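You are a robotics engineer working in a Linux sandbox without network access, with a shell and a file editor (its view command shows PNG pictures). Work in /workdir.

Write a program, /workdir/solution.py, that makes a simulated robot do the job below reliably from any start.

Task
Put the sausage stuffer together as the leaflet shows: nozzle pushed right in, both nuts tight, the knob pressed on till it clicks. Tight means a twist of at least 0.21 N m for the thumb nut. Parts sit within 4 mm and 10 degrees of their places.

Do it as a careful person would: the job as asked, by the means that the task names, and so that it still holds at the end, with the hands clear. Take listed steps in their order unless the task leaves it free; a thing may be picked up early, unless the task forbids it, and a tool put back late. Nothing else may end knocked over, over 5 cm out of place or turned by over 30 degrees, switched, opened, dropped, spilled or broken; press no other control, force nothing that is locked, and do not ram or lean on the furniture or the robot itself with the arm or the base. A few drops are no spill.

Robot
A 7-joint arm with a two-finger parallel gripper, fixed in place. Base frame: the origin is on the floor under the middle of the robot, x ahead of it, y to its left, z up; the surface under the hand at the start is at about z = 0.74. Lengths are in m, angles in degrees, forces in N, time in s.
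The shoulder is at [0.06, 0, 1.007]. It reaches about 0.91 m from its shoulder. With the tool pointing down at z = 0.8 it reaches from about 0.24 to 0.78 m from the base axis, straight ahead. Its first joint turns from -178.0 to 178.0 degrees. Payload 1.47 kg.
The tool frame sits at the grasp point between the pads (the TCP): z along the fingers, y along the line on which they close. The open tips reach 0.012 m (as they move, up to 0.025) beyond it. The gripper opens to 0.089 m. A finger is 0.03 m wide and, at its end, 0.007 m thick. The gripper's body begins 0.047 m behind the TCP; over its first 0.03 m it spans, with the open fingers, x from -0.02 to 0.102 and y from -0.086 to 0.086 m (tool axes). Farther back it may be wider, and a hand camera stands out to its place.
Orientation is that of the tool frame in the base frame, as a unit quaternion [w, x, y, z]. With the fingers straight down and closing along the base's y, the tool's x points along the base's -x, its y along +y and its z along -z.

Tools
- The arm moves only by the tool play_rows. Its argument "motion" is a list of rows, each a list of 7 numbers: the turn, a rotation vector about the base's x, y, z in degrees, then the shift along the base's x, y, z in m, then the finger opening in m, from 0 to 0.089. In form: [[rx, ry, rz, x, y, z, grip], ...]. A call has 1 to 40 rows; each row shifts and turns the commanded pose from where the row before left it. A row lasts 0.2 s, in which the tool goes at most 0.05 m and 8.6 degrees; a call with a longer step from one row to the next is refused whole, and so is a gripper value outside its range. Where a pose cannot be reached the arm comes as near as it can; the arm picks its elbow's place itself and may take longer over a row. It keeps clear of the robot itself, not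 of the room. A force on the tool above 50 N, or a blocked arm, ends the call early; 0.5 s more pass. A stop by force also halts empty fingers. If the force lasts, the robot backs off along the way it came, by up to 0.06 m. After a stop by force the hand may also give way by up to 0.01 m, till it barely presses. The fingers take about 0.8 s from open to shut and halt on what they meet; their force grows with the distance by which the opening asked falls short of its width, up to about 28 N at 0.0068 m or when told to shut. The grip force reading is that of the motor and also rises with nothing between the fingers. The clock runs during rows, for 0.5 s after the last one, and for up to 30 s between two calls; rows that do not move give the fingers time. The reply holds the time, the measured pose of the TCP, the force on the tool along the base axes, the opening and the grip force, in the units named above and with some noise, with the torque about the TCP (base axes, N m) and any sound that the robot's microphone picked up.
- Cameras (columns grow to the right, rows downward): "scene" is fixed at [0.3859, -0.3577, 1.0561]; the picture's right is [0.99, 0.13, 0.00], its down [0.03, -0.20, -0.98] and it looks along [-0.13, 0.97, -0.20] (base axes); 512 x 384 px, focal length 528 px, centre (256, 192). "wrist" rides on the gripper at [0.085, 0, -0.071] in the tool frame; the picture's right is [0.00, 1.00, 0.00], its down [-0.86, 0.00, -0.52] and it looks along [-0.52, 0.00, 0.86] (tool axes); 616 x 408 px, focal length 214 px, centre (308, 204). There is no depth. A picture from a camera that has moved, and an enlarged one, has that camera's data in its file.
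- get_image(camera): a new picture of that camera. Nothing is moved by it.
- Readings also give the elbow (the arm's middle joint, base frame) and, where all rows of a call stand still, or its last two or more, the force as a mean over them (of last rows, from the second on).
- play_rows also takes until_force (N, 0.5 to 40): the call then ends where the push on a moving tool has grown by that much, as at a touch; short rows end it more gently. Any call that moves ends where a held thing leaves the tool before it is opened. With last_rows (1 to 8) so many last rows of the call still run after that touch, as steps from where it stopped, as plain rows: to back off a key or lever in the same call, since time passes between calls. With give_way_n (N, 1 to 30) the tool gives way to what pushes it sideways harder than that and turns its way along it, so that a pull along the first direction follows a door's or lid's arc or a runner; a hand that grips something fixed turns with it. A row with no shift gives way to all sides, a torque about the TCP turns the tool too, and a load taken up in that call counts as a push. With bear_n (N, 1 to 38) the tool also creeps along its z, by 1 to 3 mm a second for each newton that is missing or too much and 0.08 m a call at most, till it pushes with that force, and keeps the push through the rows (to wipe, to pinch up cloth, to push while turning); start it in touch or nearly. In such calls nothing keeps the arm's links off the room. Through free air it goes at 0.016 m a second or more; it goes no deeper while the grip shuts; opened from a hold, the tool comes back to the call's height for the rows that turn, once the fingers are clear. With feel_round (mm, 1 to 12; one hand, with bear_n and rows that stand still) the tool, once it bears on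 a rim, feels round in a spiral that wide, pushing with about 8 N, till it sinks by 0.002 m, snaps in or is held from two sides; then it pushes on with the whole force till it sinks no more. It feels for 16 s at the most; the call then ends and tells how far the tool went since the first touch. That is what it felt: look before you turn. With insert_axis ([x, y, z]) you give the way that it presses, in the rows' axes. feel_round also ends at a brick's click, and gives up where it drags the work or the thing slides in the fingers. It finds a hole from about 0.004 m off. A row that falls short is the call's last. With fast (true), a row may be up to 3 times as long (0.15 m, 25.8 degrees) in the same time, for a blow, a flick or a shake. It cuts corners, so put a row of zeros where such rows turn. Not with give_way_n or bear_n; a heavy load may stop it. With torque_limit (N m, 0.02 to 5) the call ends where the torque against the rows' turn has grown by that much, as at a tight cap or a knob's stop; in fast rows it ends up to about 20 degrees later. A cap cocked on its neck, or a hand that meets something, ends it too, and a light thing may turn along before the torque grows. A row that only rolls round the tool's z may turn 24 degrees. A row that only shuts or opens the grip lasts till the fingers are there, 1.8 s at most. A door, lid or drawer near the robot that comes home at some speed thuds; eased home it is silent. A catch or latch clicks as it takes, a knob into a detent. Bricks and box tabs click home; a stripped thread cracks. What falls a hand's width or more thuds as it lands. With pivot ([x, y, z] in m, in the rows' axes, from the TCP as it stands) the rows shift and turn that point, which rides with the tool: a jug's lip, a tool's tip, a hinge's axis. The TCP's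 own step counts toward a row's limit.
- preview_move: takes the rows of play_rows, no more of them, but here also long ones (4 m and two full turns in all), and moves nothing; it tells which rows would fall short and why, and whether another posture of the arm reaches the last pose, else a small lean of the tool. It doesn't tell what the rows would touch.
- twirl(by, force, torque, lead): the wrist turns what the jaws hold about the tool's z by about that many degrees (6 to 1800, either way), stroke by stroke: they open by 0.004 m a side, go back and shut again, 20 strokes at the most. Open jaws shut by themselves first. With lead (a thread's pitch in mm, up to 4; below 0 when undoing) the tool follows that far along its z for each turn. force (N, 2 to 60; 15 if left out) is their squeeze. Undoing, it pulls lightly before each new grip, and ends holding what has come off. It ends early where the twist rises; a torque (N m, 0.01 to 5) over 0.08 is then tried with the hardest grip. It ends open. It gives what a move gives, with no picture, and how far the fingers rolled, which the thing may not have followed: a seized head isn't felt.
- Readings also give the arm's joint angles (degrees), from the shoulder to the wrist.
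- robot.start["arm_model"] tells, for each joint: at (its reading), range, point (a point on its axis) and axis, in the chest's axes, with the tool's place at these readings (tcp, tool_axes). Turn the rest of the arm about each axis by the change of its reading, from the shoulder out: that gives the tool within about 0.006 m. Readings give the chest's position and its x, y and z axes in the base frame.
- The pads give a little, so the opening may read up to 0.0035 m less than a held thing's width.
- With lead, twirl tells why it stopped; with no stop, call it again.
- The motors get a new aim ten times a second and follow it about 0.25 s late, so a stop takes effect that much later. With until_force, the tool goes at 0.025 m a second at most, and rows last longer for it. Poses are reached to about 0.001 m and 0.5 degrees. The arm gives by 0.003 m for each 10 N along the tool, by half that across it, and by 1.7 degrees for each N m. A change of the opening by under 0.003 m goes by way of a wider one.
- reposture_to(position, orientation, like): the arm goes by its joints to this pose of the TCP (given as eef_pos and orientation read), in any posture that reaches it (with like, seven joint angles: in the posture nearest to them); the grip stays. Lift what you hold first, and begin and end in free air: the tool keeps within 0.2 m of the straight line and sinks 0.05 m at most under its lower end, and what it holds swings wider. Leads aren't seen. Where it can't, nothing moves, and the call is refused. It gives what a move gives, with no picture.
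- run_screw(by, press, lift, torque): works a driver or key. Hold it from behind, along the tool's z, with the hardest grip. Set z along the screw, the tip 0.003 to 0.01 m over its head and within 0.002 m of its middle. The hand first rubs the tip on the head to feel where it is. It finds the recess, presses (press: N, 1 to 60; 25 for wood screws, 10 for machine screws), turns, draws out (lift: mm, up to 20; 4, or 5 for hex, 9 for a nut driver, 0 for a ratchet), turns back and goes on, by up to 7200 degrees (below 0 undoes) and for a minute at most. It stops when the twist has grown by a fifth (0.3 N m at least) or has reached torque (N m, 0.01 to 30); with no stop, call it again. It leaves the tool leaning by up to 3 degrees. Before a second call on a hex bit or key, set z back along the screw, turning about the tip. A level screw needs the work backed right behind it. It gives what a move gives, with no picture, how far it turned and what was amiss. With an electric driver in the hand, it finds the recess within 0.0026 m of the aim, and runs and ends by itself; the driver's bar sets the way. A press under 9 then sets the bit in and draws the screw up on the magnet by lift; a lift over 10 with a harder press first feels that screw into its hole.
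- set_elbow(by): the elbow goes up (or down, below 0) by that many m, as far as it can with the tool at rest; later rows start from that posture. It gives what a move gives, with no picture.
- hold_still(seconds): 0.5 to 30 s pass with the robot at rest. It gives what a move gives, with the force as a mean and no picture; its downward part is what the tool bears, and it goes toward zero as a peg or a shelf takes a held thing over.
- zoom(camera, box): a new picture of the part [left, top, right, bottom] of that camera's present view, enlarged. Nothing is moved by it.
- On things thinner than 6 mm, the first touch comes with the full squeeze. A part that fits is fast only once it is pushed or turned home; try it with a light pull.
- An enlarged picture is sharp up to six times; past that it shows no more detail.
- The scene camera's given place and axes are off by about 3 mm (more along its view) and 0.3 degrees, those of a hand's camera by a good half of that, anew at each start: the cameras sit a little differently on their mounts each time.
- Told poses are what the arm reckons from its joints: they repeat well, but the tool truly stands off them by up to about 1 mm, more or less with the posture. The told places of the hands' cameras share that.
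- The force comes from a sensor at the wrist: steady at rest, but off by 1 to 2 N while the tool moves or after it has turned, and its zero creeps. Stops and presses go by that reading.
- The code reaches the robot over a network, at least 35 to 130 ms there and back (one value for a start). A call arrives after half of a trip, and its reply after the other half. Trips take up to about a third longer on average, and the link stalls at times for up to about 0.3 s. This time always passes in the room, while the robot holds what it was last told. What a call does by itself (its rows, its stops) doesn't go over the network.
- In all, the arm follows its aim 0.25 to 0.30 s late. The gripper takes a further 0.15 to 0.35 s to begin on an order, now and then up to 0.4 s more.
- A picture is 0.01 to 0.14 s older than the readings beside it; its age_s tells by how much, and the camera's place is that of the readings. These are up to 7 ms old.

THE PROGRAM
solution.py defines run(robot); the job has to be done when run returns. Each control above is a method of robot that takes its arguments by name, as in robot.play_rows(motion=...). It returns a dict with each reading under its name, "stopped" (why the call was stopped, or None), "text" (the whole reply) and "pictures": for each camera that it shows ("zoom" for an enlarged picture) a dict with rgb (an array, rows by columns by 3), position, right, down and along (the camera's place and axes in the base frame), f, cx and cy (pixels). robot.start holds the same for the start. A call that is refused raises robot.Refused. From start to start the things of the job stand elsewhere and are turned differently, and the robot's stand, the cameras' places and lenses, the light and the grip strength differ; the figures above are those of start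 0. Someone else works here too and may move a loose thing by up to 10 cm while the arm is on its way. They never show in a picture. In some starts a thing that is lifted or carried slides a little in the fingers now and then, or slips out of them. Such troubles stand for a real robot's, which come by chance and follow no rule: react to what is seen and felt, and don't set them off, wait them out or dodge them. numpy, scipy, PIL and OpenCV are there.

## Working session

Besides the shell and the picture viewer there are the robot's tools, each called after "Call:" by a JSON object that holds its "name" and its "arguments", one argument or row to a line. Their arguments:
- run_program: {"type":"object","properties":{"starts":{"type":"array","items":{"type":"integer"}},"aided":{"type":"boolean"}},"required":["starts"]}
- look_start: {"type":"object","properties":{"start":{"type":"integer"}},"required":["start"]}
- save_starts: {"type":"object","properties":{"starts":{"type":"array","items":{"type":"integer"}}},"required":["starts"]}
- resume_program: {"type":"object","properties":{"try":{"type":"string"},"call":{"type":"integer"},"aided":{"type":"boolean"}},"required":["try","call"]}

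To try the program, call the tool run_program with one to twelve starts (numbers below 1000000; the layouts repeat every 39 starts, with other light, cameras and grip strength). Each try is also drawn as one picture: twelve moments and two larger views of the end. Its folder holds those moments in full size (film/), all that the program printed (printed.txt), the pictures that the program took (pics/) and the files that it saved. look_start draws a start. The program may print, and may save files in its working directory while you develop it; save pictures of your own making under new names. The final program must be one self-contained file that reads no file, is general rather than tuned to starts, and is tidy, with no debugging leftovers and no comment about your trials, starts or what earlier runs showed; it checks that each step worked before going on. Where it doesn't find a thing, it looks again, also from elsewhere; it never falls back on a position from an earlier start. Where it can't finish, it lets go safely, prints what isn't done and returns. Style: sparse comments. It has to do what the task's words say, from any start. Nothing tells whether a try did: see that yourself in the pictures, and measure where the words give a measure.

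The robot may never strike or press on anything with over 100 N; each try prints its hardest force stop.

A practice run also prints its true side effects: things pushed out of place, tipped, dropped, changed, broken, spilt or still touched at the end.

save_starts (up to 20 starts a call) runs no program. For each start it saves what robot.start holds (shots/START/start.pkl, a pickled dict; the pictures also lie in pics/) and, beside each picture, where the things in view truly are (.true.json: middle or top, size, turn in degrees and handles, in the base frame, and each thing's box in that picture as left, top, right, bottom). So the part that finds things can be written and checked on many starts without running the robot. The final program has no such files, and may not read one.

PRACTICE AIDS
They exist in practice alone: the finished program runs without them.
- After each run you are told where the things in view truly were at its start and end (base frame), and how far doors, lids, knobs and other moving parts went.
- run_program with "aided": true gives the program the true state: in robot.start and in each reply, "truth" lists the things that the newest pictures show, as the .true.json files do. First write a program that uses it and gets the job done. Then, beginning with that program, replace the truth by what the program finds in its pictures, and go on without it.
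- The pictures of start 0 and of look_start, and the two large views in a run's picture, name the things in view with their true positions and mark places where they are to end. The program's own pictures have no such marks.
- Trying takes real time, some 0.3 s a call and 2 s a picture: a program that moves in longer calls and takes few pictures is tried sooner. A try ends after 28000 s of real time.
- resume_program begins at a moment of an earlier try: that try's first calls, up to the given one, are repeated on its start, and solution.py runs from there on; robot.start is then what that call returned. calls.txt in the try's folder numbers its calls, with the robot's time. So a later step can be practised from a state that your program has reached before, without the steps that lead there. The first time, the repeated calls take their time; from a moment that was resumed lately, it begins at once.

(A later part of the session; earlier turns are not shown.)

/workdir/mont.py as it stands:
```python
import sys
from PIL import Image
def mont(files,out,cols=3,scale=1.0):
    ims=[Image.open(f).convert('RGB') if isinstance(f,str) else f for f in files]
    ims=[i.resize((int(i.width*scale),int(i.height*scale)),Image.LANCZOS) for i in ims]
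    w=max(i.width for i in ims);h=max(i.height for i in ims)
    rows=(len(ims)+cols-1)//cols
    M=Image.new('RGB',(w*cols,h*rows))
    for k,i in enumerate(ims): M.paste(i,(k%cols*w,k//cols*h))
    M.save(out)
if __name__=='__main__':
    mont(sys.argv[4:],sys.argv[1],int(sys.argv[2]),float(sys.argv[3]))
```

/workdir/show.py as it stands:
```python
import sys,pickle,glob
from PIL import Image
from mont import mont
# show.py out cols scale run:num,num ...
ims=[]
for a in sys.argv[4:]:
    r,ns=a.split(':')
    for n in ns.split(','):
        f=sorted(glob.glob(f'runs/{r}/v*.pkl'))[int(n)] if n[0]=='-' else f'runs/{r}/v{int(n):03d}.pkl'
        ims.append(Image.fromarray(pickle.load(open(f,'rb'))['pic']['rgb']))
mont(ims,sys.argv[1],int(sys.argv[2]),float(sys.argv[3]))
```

```bash
cd /workdir; sed -i 's/            if not good: print(.BAD.,m,flush=True)/            print("ok " if good else "BAD",m,flush=True)/' t_study.py; OMP_NUM_THREADS=1 nohup python3 t_study.py runs/025_* > tmp/study025.txt 2>&1 &
cd /workdir; grep -n "does not keep\|@ first nut" runs/025_start48/log.txt | cut -c1-170 | head -50; grep -n "@ knob\|left the\|DROP\|short knob\|verify knob" runs/025_start48/log.txt | cut -c1-200
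```

```text
42:   @ first nut candidate 0.75 c=[258.8 246.6 763. ] tilt=0.0 yaw=0.0 ERR=[-1.2 -0.4  0. ] true tilt=0 yaw=176.0
47:   @ first nut studied 0.84 c=[260.  245.9 762.3] tilt=3.6 yaw=-59.9 ERR=[ 0.  -1.1 -0.7] true tilt=0 yaw=176.0
313:   @ first nut refit 0.18 moved 0.2 c=[260.  245.9 762.1] tilt=2.4 yaw=-60.1 ERR=[-0.  -1.1 -0.9] true tilt=0 yaw=176.0
319:   @ first nut studied 0.89 c=[260.1 246.6 763. ] tilt=3.7 yaw=-59.9 ERR=[ 0.1 -0.4 -0. ] true tilt=0 yaw=176.0
323:   @ first nut refit 0.21 moved 0.5 c=[260.1 246.7 762.5] tilt=2.2 yaw=-60.0 ERR=[ 0.1 -0.3 -0.5] true tilt=0 yaw=176.0
330:   @ first nut studied 0.90 c=[260.  246.3 763.1] tilt=2.5 yaw=-99.4 ERR=[ 0.  -0.7  0.1] true tilt=0 yaw=176.0
333:   @ first nut refit 0.23 moved 1.1 c=[260.2 247.4 763.1] tilt=2.5 yaw=-99.4 ERR=[0.2 0.4 0.1] true tilt=0 yaw=176.0
339:   @ first nut studied 0.86 c=[260.2 246.4 762.7] tilt=3.6 yaw=-1.3 ERR=[ 0.2 -0.6 -0.3] true tilt=0 yaw=176.0
342:   @ first nut refit 0.21 moved 0.7 c=[260.1 246.4 762.1] tilt=2.4 yaw=-1.4 ERR=[ 0.1 -0.6 -0.9] true tilt=0 yaw=176.0
348:   @ first nut studied 0.90 c=[260.  246.2 762.9] tilt=2.9 yaw=-40.2 ERR=[ 0.  -0.8 -0.1] true tilt=0 yaw=176.0
352:   @ first nut refit 0.22 moved 0.6 c=[260.  246.6 762.5] tilt=1.9 yaw=-40.2 ERR=[-0.  -0.4 -0.5] true tilt=0 yaw=176.0
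358:   @ first nut studied 0.90 c=[259.7 246.4 762.8] tilt=4.1 yaw=39.9 ERR=[-0.3 -0.6 -0.2] true tilt=0 yaw=176.0
362:   @ first nut refit 0.21 moved 0.5 c=[259.8 246.5 762.3] tilt=1.9 yaw=40.0 ERR=[-0.2 -0.5 -0.7] true tilt=0 yaw=176.0
368:   @ first nut studied 0.88 c=[260.  246.6 763.8] tilt=3.4 yaw=-20.2 ERR=[ 0.  -0.4  0.8] true tilt=0 yaw=176.0
371:   @ first nut refit 0.18 moved 0.7 c=[260.2 246.7 763.1] tilt=2.2 yaw=-20.2 ERR=[ 0.2 -0.3  0.1] true tilt=0 yaw=176.0
377:   @ first nut studied 0.91 c=[260.2 246.6 762.5] tilt=3.6 yaw=-19.9 ERR=[ 0.2 -0.4 -0.5] true tilt=0 yaw=176.0
380:   @ first nut refit 0.22 moved 0.3 c=[260.1 246.7 762.2] tilt=1.8 yaw=-19.9 ERR=[ 0.1 -0.3 -0.8] true tilt=0 yaw=176.0
386:   @ first nut studied 0.89 c=[260.3 246.7 763.1] tilt=4.1 yaw=-40.1 ERR=[ 0.3 -0.3  0.1] true tilt=0 yaw=176.0
390:   @ first nut refit 0.24 moved 0.5 c=[260.2 246.6 762.6] tilt=1.8 yaw=-40.2 ERR=[ 0.2 -0.4 -0.4] true tilt=0 yaw=176.0
396:   @ first nut studied 0.91 c=[260.1 246.3 762.3] tilt=3.4 yaw=-99.5 ERR=[ 0.1 -0.7 -0.7] true tilt=0 yaw=176.0
400:   @ first nut refit 0.22 moved 0.3 c=[260.  246.4 762.1] tilt=1.3 yaw=-99.6 ERR=[-0.  -0.6 -0.9] true tilt=0 yaw=176.0
406:   @ first nut studied 0.89 c=[260.2 246.9 763.6] tilt=7.7 yaw=-1.8 ERR=[ 0.2 -0.1  0.6] true tilt=0 yaw=176.0
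409:   @ first nut refit 0.55 moved 0.6 c=[260.2 246.7 763. ] tilt=2.6 yaw=-1.8 ERR=[ 0.2 -0.3  0. ] true tilt=0 yaw=176.0
414:   @ first nut gripped, 53 edges c=[260.7 246.1 763. ] tilt=2.5 yaw=-1.8 ERR=[0.7 0.1 0. ] true tilt=1 yaw=176.0
418:   @ first nut held c=[260.7 245.6 792.7] tilt=2.5 yaw=-2.0 ERR=[ 0.7 -0.4 -0.3] true tilt=1 yaw=176.0
430:   @ first nut verified c=[355.7 392.2 918.3] tilt=3.6 yaw=-0.5 ERR=[ 24.7 164.2 152.3] true tilt=43 yaw=-131.0
438:   @ first nut candidate 0.78 c=[330.  227.9 763. ] tilt=0.0 yaw=-0.0 ERR=[-1.  -0.1 -3. ] true tilt=43 yaw=-131.0
443:   @ first nut studied 0.81 c=[332.3 227.4 766.1] tilt=43.3 yaw=-75.7 ERR=[ 1.3 -0.6  0.1] true tilt=43 yaw=-131.0
446:   @ first nut refit 0.75 moved 0.4 c=[332.2 227.4 765.8] tilt=42.9 yaw=-75.8 ERR=[ 1.2 -0.6 -0.2] true tilt=43 yaw=-131.0
452:   @ first nut gripped, 40 edges c=[332.3 227.1 765.8] tilt=42.9 yaw=-75.6 ERR=[ 0.3  0.1 -0.2] true tilt=43 yaw=-129.0
456:   @ first nut held c=[332.1 226.9 795.8] tilt=42.9 yaw=-75.6 ERR=[ 0.1 -0.1 -0.2] true tilt=43 yaw=-129.0
460:   @ first nut held c=[457.5 246.9 779.6] tilt=0.3 yaw=-165.0 ERR=[-0.5 -0.1 -0.4] true tilt=1 yaw=136.0
468:   @ first nut refit 0.94 moved 0.4 c=[457.9 247.  763. ] tilt=0.0 yaw=-165.2 ERR=[-0.1  1.   0. ] true tilt=0 yaw=136.0
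471:   @ first nut refit 0.87 moved 0.9 c=[458.8 246.8 763. ] tilt=0.0 yaw=-165.2 ERR=[0.8 0.8 0. ] true tilt=0 yaw=136.0
477:   @ first nut gripped, 50 edges c=[458.5 247.3 763. ] tilt=0.3 yaw=-165.2 ERR=[0.5 0.3 0. ] true tilt=1 yaw=136.0
481:   @ first nut held c=[458.2 247.8 793.1] tilt=0.3 yaw=-165.2 ERR=[ 0.2 -0.2  0.1] true tilt=1 yaw=136.0
485:   @ first nut held c=[356.8 394.7 931. ] tilt=0.2 yaw=-150.3 ERR=[0.8 0.7 0. ] true tilt=1 yaw=151.0
502:   @ first nut verified c=[356.8 393.1 907.4] tilt=0.8 yaw=-150.3 ERR=[-0.2  0.1 -0.6] true tilt=0 yaw=151.0
503:   @ first nut seated c=[357.2 392.6 909. ] tilt=0.0 yaw=-150.3 ERR=[ 0.2 -0.4  1. ] true tilt=0 yaw=151.0
34:   @ knob candidate 0.59 c=[409.9  91.6 771. ] tilt=0.0 yaw=-0.0 ERR=[-1.1 -1.4  0. ] true tilt=0 yaw=-50.0
40:   @ knob studied 0.94 c=[410.8  92.1 770.7] tilt=0.1 yaw=100.8 ERR=[-0.2 -0.9 -0.3] true tilt=0 yaw=-50.0
151:DROP nozzle
256:  #171 go<travel<insert t=403/687 p=[0.4727, 0.3568, 0.8747] F=[-0.9, 0.9, 0.8] g=0.0 q=[38, 20, 3, 107, -1, 53, -40] stopped in row 8: the held thing left the tool; the commanded pose is 
420:DROP first nut
519:DROP second nut
584:  #403 go<travel<insert t=904/1321 p=[0.2235, 0.4318, 0.9483] F=[0.3, 0.1, 0.4] g=0.0 q=[29, -1, 40, 121, 0, 59, 0] stopped in row 14: the held thing left the tool; the commanded pose is heard: th
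638:   @ knob refit 0.79 moved 0.5 c=[411.   92.5 770.7] tilt=0.1 yaw=100.8 ERR=[ 0.  -0.5 -0.3] true tilt=0 yaw=-50.0
644:   @ knob gripped, 65 edges c=[410.7  93.5 770.7] tilt=0.1 yaw=100.8 ERR=[-0.3  0.5 -0.3] true tilt=0 yaw=-51.0
648:   @ knob held c=[410.3  93.1 800.6] tilt=0.1 yaw=100.8 ERR=[ 0.3  0.1 -0.4] true tilt=0 yaw=-51.0
649:  #448 _insert2<carry<bring t=999/1444 p=[0.5546, 0.2831, 0.8107] F=[0.0, 0.4, 0.6] g=0.0 q=[22, 30, 9, 103, -6, 48, 3] stopped in row 18: the held thing left the tool; the commanded pose is
658:   @ knob candidate 0.72 c=[536.  253.4 770.8] tilt=75.2 yaw=-140.2 ERR=[-0.  -2.6 -0.2] true tilt=180 yaw=8.0
664:   @ knob studied 0.81 c=[537.4 253.6 767. ] tilt=34.0 yaw=-159.1 ERR=[ 1.4 -2.4 -4. ] true tilt=180 yaw=8.0
667:   @ knob refit 0.55 moved 2.9 c=[537.3 253.4 764. ] tilt=36.5 yaw=-159.2 ERR=[ 1.3 -2.6 -7. ] true tilt=180 yaw=8.0
673:   @ knob gripped, 52 edges c=[538.3 253.8 764. ] tilt=36.5 yaw=-159.0 ERR=[ 1.3 -2.2 -7. ] true tilt=180 yaw=8.0
677:   @ knob held c=[537.8 253.6 783.1] tilt=36.5 yaw=-159.0 ERR=[ 1.8 -1.4 -6.9] true tilt=180 yaw=8.0
681:   @ knob held c=[543.  248.1 784.9] tilt=0.5 yaw=-165.2 ERR=[-1.   3.1 -6.1] true tilt=143 yaw=5.0
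685:   short knob -1.0
689:   @ knob refit 0.30 moved 5.2 c=[537.9 249.7 771. ] tilt=0.0 yaw=-165.2 ERR=[-0.1 -9.3  0. ] true tilt=180 yaw=2.0
695:   @ knob studied 0.86 c=[541.3 260.1 765.7] tilt=39.0 yaw=-40.2 ERR=[ 3.3  1.1 -5.3] true tilt=180 yaw=2.0
698:   @ knob refit 0.01 moved 0.7 c=[541.3 260.3 765. ] tilt=37.6 yaw=-40.7 ERR=[11.3 63.3 -6. ] true tilt=180 yaw=1.0
704:   @ knob studied 0.00 none
712:   @ knob candidate 0.86 c=[525.1 172.  771. ] tilt=0.0 yaw=0.0 ERR=[-0.9  1.   0. ] true tilt=180 yaw=1.0
719:   @ knob studied 0.80 c=[526.1 173.1 765.7] tilt=37.7 yaw=16.9 ERR=[ 0.1  2.1 -5.3] true tilt=180 yaw=1.0
722:   @ knob refit 0.69 moved 0.3 c=[526.2 173.3 765.6] tilt=36.9 yaw=15.7 ERR=[ 0.2  2.3 -5.4] true tilt=180 yaw=1.0
728:   @ knob gripped, 46 edges c=[525.8 173.2 765.6] tilt=36.9 yaw=15.9 ERR=[-0.2  1.2 -5.4] true tilt=180 yaw=1.0
732:   @ knob held c=[526.5 173.7 782.4] tilt=36.9 yaw=15.9 ERR=[-0.5  1.7 -5.6] true tilt=180 yaw=1.0
736:   @ knob held c=[521.8 183.1 785.6] tilt=0.4 yaw=14.9 ERR=[-0.2 -1.9 -5.4] true tilt=143 yaw=0.0
739:   short knob 0.3
743:   @ knob refit 0.32 moved 5.5 c=[521. 178. 771.] tilt=0.0 yaw=14.9 ERR=[-3.  9.  0.] true tilt=180 yaw=-1.0
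749:   @ knob studied 0.80 c=[522.6 170.6 766.3] tilt=42.1 yaw=23.0 ERR=[-1.4  1.6 -4.7] true tilt=180 yaw=-1.0
752:   @ knob refit 0.62 moved 1.5 c=[522.5 170.6 764.8] tilt=38.9 yaw=22.5 ERR=[-1.5  1.6 -6.2] true tilt=180 yaw=-1.0
758:   @ knob gripped, 57 edges c=[521.9 170.3 764.8] tilt=38.9 yaw=22.7 ERR=[-1.1  2.3 -6.2] true tilt=180 yaw=-1.0
762:   @ knob held c=[521.8 170.6 795.3] tilt=38.7 yaw=22.7 ERR=[-1.2  1.6 -5.7] true tilt=180 yaw=-1.0
766:   @ knob held c=[311.5 437.5 970.5] tilt=0.3 yaw=135.7 ERR=[ 1.5  1.5 -5.5] true tilt=141 yaw=123.0
773:   short knob 7.6
776:   short knob 2.9
779:   short knob 2.2
788:   verify knob [-1.1  4.8  0.1] [-2.3  0.1  2. ] 0.02
789:   @ knob verified c=[310.1 438.8 947.9] tilt=5.0 yaw=135.7 ERR=[-65.9 514.8 930.9] true tilt=180 yaw=-138.0
797:   @ knob candidate 0.40 c=[367.4 575.7 760. ] tilt=69.6 yaw=136.5 ERR=[ -8.6 651.7 743. ] true tilt=180 yaw=-138.0
803:   @ knob studied 0.25 c=[360.5 585.8 757. ] tilt=0.0 yaw=-0.0 ERR=[-15.5 661.8 740. ] true tilt=180 yaw=-138.0
804:   @ knob candidate 0.39 c=[367.5 575.8 760.3] tilt=68.7 yaw=135.9 ERR=[ -8.5 651.8 743.3] true tilt=180 yaw=-138.0
805:   @ knob candidate 0.38 c=[-183.1  646.8  763.5] tilt=82.1 yaw=-104.6 ERR=[-559.1  722.8  746.5] true tilt=180 yaw=-138.0
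810:   @ knob studied 0.15 c=[-168.6  640.7  752.5] tilt=16.7 yaw=36.6 ERR=[-544.6  716.7  735.5] true tilt=180 yaw=-138.0
811:   @ knob candidate 0.35 c=[291.  684.7 757. ] tilt=0.0 yaw=-0.0 ERR=[-85.  760.7 740. ] true tilt=180 yaw=-138.0
817:   @ knob studied 0.22 c=[282.2 676.6 757. ] tilt=0.0 yaw=0.0 ERR=[-93.8 752.6 740. ] true tilt=180 yaw=-138.0
818:   @ knob candidate 0.34 c=[430.3 512.1 765.4] tilt=110.8 yaw=-43.3 ERR=[ 54.3 588.1 748.4] true tilt=180 yaw=-138.0
823:   @ knob studied 0.29 c=[434.1 510.1 757.7] tilt=92.3 yaw=122.1 ERR=[ 58.1 586.1 740.7] true tilt=180 yaw=-138.0
824:   @ knob candidate 0.32 c=[  1.6 815.8 757.8] tilt=57.6 yaw=-137.7 ERR=[-374.4  891.8  740.8] true tilt=180 yaw=-138.0
829:   @ knob studied 0.14 c=[ -7.4 822.1 761.4] tilt=31.9 yaw=-157.9 ERR=[-383.4  898.1  744.4] true tilt=180 yaw=-138.0
838:   @ knob candidate 0.51 c=[418.5 521.7 757.5] tilt=61.4 yaw=136.3 ERR=[ 42.5 597.7 740.5] true tilt=180 yaw=-138.0
843:   @ knob studied 0.31 c=[421.3 524.9 763.3] tilt=85.8 yaw=-56.4 ERR=[ 45.3 600.9 746.3] true tilt=180 yaw=-138.0
844:   @ knob candidate 0.51 c=[443.7 489.7 770.2] tilt=118.8 yaw=-44.2 ERR=[ 67.7 565.7 753.2] true tilt=180 yaw=-138.0
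849:   @ knob studied 0.28 c=[466.8 485.7 753.5] tilt=59.3 yaw=144.2 ERR=[ 90.8 561.7 736.5] true tilt=180 yaw=-138.0
850:   @ knob candidate 0.51 c=[364.6 576.8 756.3] tilt=61.4 yaw=135.8 ERR=[-11.4 652.8 739.3] true tilt=180 yaw=-138.0
855:   @ knob studied 0.27 c=[368.3 585.4 750.9] tilt=55.4 yaw=-40.8 ERR=[ -7.7 661.4 733.9] true tilt=180 yaw=-138.0
856:   @ knob candidate 0.44 c=[369.9 575.1 754.2] tilt=57.7 yaw=137.8 ERR=[ -6.1 651.1 737.2] true tilt=180 yaw=-138.0
857:   @ knob candidate 0.43 c=[519.1   1.4 764.1] tilt=54.1 yaw=-178.3 ERR=[143.1  77.4 747.1] true tilt=180 yaw=-138.0
862:   @ knob studied 0.00 none
863:   @ knob candidate 0.40 c=[377.2 561.2 763.3] tilt=57.5 yaw=138.9 ERR=[  1.2 637.2 746.3] true tilt=180 yaw=-138.0
868:   @ knob studied 0.27 c=[387.4 563.  756.3] tilt=47.1 yaw=-60.2 ERR=[ 11.4 639.  739.3] true tilt=180 yaw=-138.0
877:   @ knob candidate 0.49 c=[ 51.7 830.4 756.4] tilt=55.1 yaw=-2.3 ERR=[-324.3  906.4  739.4] true tilt=180 yaw=-138.0
882:   @ knob studied 0.20 c=[ 51.8 832.5 755.3] tilt=43.0 yaw=4.0 ERR=[-324.2  908.5  738.3] true tilt=180 yaw=-138.0
883:   @ knob candidate 0.48 c=[471.3 469.4 763.8] tilt=118.9 yaw=-44.1 ERR=[ 95.3 545.4 746.8] true tilt=180 yaw=-138.0
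889:   @ knob studied 0.36 c=[472.2 479.7 757. ] tilt=0.0 yaw=-0.0 ERR=[ 96.2 555.7 740. ] true tilt=180 yaw=-138.0
890:   @ knob candidate 0.46 c=[425.4 519.1 755.7] tilt=60.9 yaw=135.6 ERR=[ 49.4 595.1 738.7] true tilt=180 yaw=-138.0
895:   @ knob studied 0.29 c=[421.9 524.6 764.1] tilt=97.1 yaw=117.5 ERR=[ 45.9 600.6 747.1] true tilt=180 yaw=-138.0
896:   @ knob candidate 0.43 c=[368.6 579.1 752. ] tilt=59.9 yaw=134.4 ERR=[ -7.4 655.1 735. ] true tilt=180 yaw=-138.0
901:   @ knob studied 0.26 c=[370.6 581.2 760.3] tilt=43.0 yaw=-31.1 ERR=[ -5.4 657.2 743.3] true tilt=180 yaw=-138.0
902:   @ knob candidate 0.42 c=[ 51.8 823.9 757. ] tilt=0.0 yaw=-0.0 ERR=[-324.2  899.9  740. ] true tilt=180 yaw=-138.0
903:   @ knob candidate 0.42 c=[-65.7 712.1 761.9] tilt=53.5 yaw=77.9 ERR=[-441.7  788.1  744.9] true tilt=180 yaw=-138.0
909:   @ knob studied 0.19 c=[-78.5 706.2 757. ] tilt=0.0 yaw=-0.0 ERR=[-454.5  782.2  740. ] true tilt=180 yaw=-138.0
```

```bash
cd /workdir; sed -n 305,325p runs/025_start48/log.txt | cut -c1-150; sed -n 660,668p runs/025_start48/log.txt | cut -c1-150; python3 show.py tmp/a.png 3 0.8 025_start48:$(sed -n 305,325p runs/025_start48/log.txt | grep pic | head -3| sed 's/ *#\([0-9]*\).*/\1/' | paste -sd,),$(sed -n 660,668p runs/025_start48/log.txt | grep pic | head -3| sed 's/ *#\([0-9]*\).*/\1/' | paste -sd,)
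```

```text
  #208 pic wrist f=373 look<views_round<verify
   @ frame assembly 0.78 0.43 c=[311.9 438.5 830.5] tilt=0.0 yaw=-45.3 ERR=[ 0.9 -0.5  0.5] true tilt=0 yaw=-45.0
   verify crossbar [-0.2 -0.2 -0.5] [ 0.4 -0.4 -0.1] 0.81
   @ crossbar verified c=[312.3 438.1 885.4] tilt=0.3 yaw=134.2 ERR=[0.3 0.1 0.4] true tilt=0 yaw=135.0
   @ crossbar seated c=[312.3 438.1 885.5] tilt=0.0 yaw=134.3 ERR=[0.3 0.1 0.5] true tilt=0 yaw=135.0
STEP first nut tight
  #209 go<travel<take t=484/796 p=[0.2592, 0.2453, 0.8152] F=[1.6, 1.2, -0.6] g=0.05 q=[37, -13, 15, 159, 6, 34, 2] 
  #210 pic wrist f=1286 look<refit<take
   @ first nut refit 0.18 moved 0.2 c=[260.  245.9 762.1] tilt=2.4 yaw=-60.1 ERR=[-0.  -1.1 -0.9] true tilt=0 yaw=176.0
  #211 go<travel<views_round t=488/800 p=[0.2597, 0.2458, 0.9847] F=[2.2, 0.9, -0.8] g=0.05 q=[21, -35, 25, 142, 15, 70, 66] 
  #212 grip<views_round<study t=490/802 p=[0.2597, 0.2458, 0.9847] F=[2.0, 1.4, -1.1] g=0.0878 q=[21, -35, 25, 142, 15, 70, 66] 
  #213 pic wrist f=1287 look<views_round<study
  #214 go<travel<views_round t=496/806 p=[0.2598, 0.2457, 0.9847] F=[0.1, 0.2, -0.6] g=0.0878 q=[56, -31, -4, 143, -2, 68, -78] 
  #215 pic wrist f=1287 look<views_round<study
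   @ first nut studied 0.89 c=[260.1 246.6 763. ] tilt=3.7 yaw=-59.9 ERR=[ 0.1 -0.4 -0. ] true tilt=0 yaw=176.0
  #216 pic wrist f=214 look<check_surroundings<take
  #217 go<travel<take t=501/813 p=[0.2595, 0.2466, 0.8161] F=[1.3, 1.3, -0.9] g=0.05 q=[40, -13, 12, 159, 5, 34, -13] 
  #218 pic wrist f=1280 look<refit<take
   @ first nut refit 0.21 moved 0.5 c=[260.1 246.7 762.5] tilt=2.2 yaw=-60.0 ERR=[ 0.1 -0.3 -0.5] true tilt=0 yaw=176.0
  #219 go<travel<views_round t=505/816 p=[0.2596, 0.2462, 0.9846] F=[0.2, 0.2, -0.6] g=0.05 q=[55, -31, -3, 142, -2, 68, -78] 
  #220 grip<views_round<study t=506/818 p=[0.2597, 0.2462, 0.9847] F=[0.3, 0.2, -0.4] g=0.0878 q=[55, -31, -3, 142, -2, 69, -78] 
  #458 grip<views_round<study t=1025/1468 p=[0.5365, 0.2532, 0.9833] F=[-0.6, -0.2, 0.1] g=0.0878 q=[7, 14, 24, 98, -6, 69, 84] 
  #459 pic wrist f=1287 look<views_round<study
  #460 go<travel<views_round t=1031/1473 p=[0.537, 0.2537, 0.983] F=[-1.6, -0.7, 0.3] g=0.0878 q=[-10, 16, 43, 98, -12, 69, -72] 
  #461 pic wrist f=1120 look<views_round<study
   @ knob studied 0.81 c=[537.4 253.6 767. ] tilt=34.0 yaw=-159.1 ERR=[ 1.4 -2.4 -4. ] true tilt=180 yaw=8.0
  #462 go<travel<take t=1036/1480 p=[0.5354, 0.2591, 0.8313] F=[-1.7, -0.7, 0.8] g=0.0619 q=[0, 29, 36, 108, -32, 55, -60] 
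  #463 pic wrist f=1012 look<refit<take
   @ knob refit 0.55 moved 2.9 c=[537.3 253.4 764. ] tilt=36.5 yaw=-159.2 ERR=[ 1.3 -2.6 -7. ] true tilt=180 yaw=8.0
  #464 pic wrist f=214 look<check_surroundings<take
```

View /workdir/tmp/a.png

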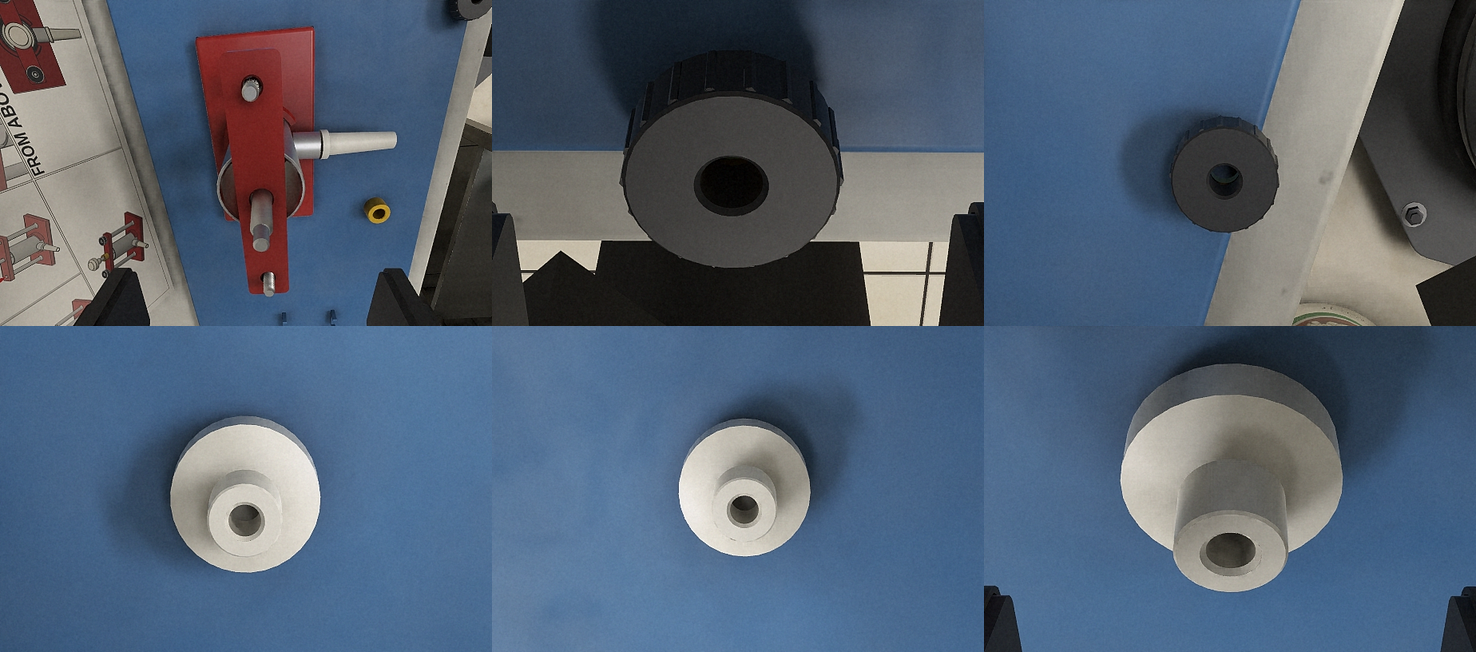

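```bash
cd /workdir && wc -l src/* && cat tmp/study025.txt | tail -100; ps aux | grep python | head
```

```text
  299 src/a_geometry.py
  222 src/b_vision.py
  180 src/c_arm.py
  241 src/d_bench.py
  326 src/e_plan.py
  536 src/f_job.py
   47 src/z_dev.py
 1851 total
ok  025_start41/v017.pkl crossbar near=True old=0.83 new=0.83 err=2 tilt=0/0 1s
ok  025_start41/v021.pkl barrel near=True old=0.53 new=0.53 err=1 tilt=0/0 4s
ok  025_start41/v025.pkl stop ring near=True old=0.99 new=0.98 err=1 tilt=0/0 1s
ok  025_start41/v029.pkl first nut near=True old=0.88 new=0.88 err=1 tilt=2/0 1s
ok  025_start41/v078.pkl nozzle near=True old=0.78 new=0.77 err=2 tilt=95/95 2s
ok  025_start41/v125.pkl piston near=True old=0.58 new=0.56 err=0 tilt=92/93 3s
ok  025_start41/v234.pkl second nut near=True old=0.71 new=0.71 err=1 tilt=23/19 1s
ok  025_start41/v251.pkl second nut near=True old=0.64 new=0.62 err=2 tilt=18/12 1s
ok  025_start41/v268.pkl second nut near=True old=0.59 new=0.59 err=2 tilt=17/10 1s
ok  025_start41/v285.pkl second nut near=True old=0.65 new=0.65 err=1 tilt=14/7 1s
ok  025_start41/v302.pkl second nut near=True old=0.60 new=0.61 err=1 tilt=15/9 1s
BAD 025_start41/v322.pkl second nut near=True old=0.63 new=0.63 err=2 tilt=9/0 1s
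ok  025_start41/v342.pkl second nut near=True old=0.62 new=0.61 err=1 tilt=8/0 1s
ok  025_start42/v017.pkl crossbar near=True old=0.83 new=0.83 err=1 tilt=0/0 1s
ok  025_start42/v021.pkl barrel near=True old=0.65 new=0.65 err=0 tilt=0/0 4s
ok  025_start42/v025.pkl knob near=True old=0.93 new=0.94 err=0 tilt=0/0 1s
ok  025_start42/v029.pkl stop ring near=True old=0.98 new=0.97 err=0 tilt=0/0 1s
ok  025_start42/v033.pkl second nut near=True old=0.73 new=0.74 err=1 tilt=57/57 1s
ok  025_start42/v056.pkl barrel near=True old=0.57 new=0.57 err=1 tilt=0/0 4s
ok  025_start42/v102.pkl nozzle near=True old=0.80 new=0.79 err=1 tilt=96/95 2s
ok  025_start42/v147.pkl piston near=True old=0.79 new=0.79 err=1 tilt=0/0 2s
BAD 025_start42/v254.pkl second nut near=True old=0.65 new=0.65 err=2 tilt=0/21 2s
BAD 025_start42/v265.pkl second nut near=True old=0.63 new=0.67 err=2 tilt=0/21 2s
ok  025_start42/v276.pkl second nut near=True old=0.65 new=0.68 err=2 tilt=14/21 1s
BAD 025_start42/v287.pkl second nut near=True old=0.66 new=0.66 err=3 tilt=0/21 1s
BAD 025_start42/v298.pkl second nut near=True old=0.67 new=0.69 err=2 tilt=0/21 1s
BAD 025_start42/v311.pkl second nut near=True old=0.64 new=0.66 err=2 tilt=0/21 1s
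ok  025_start42/v322.pkl second nut near=True old=0.63 new=0.68 err=1 tilt=14/21 1s
ok  025_start43/v017.pkl barrel near=True old=0.58 new=0.58 err=1 tilt=0/0 5s
ok  025_start43/v043.pkl stop ring near=True old=0.97 new=0.97 err=1 tilt=0/0 1s
ok  025_start43/v089.pkl barrel near=True old=0.64 new=0.64 err=0 tilt=0/0 3s
ok  025_start43/v135.pkl barrel near=True old=0.64 new=0.64 err=1 tilt=0/0 4s
ok  025_start43/v195.pkl nozzle near=True old=0.79 new=0.80 err=3 tilt=90/90 2s
ok  025_start43/v216.pkl nozzle near=True old=0.85 new=0.84 err=2 tilt=90/90 2s
ok  025_start43/v233.pkl nozzle near=True old=0.84 new=0.84 err=1 tilt=90/90 2s
ok  025_start43/v255.pkl nozzle near=True old=0.80 new=0.81 err=2 tilt=90/90 2s
ok  025_start43/v279.pkl nozzle near=True old=0.83 new=0.82 err=2 tilt=90/90 2s
ok  025_start43/v296.pkl nozzle near=True old=0.85 new=0.84 err=2 tilt=90/90 2s
ok  025_start43/v313.pkl nozzle near=True old=0.81 new=0.81 err=2 tilt=90/90 2s
ok  025_start46/v017.pkl barrel near=True old=0.57 new=0.57 err=1 tilt=0/0 3s
ok  025_start46/v021.pkl piston near=True old=0.70 new=0.70 err=1 tilt=0/0 2s
ok  025_start46/v025.pkl knob near=True old=0.93 new=0.93 err=1 tilt=0/0 1s
ok  025_start46/v029.pkl stop ring near=True old=0.94 new=0.94 err=1 tilt=0/0 1s
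ok  025_start46/v052.pkl barrel near=True old=0.62 new=0.63 err=1 tilt=0/0 4s
ok  025_start46/v097.pkl nozzle near=True old=0.64 new=0.70 err=2 tilt=99/99 2s
ok  025_start46/v165.pkl crossbar near=True old=0.93 new=0.93 err=1 tilt=0/0 2s
ok  025_start46/v211.pkl first nut near=True old=0.67 new=0.67 err=2 tilt=85/90 1s
ok  025_start46/v232.pkl first nut near=True old=0.65 new=0.66 err=1 tilt=87/90 1s
ok  025_start46/v255.pkl first nut near=True old=0.66 new=0.65 err=1 tilt=86/90 1s
ok  025_start46/v277.pkl first nut near=True old=0.67 new=0.66 err=1 tilt=86/90 1s
ok  025_start46/v300.pkl first nut near=True old=0.67 new=0.65 err=1 tilt=86/90 1s
ok  025_start46/v323.pkl first nut near=True old=0.70 new=0.70 err=2 tilt=87/90 1s
ok  025_start46/v346.pkl first nut near=True old=0.65 new=0.65 err=1 tilt=86/90 1s
ok  025_start46/v368.pkl first nut near=True old=0.68 new=0.68 err=1 tilt=87/90 1s
ok  025_start47/v017.pkl barrel near=True old=0.56 new=0.56 err=0 tilt=0/0 4s
ok  025_start47/v021.pkl stop ring near=True old=0.93 new=0.93 err=0 tilt=0/0 1s
ok  025_start47/v027.pkl first nut near=True old=0.85 new=0.86 err=1 tilt=2/0 1s
ok  025_start47/v050.pkl barrel near=True old=0.53 new=0.54 err=2 tilt=0/0 4s
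ok  025_start47/v100.pkl nozzle near=True old=0.84 new=0.84 err=1 tilt=95/95 2s
ok  025_start47/v168.pkl crossbar near=True old=0.92 new=0.92 err=1 tilt=0/0 1s
ok  025_start47/v215.pkl first nut near=True old=0.91 new=0.91 err=0 tilt=4/0 1s
ok  025_start47/v260.pkl second nut near=True old=0.90 new=0.90 err=0 tilt=1/0 1s
agent     8125  0.0  0.0   4320  2584 ?        S    06:01   0:00 grep python
```

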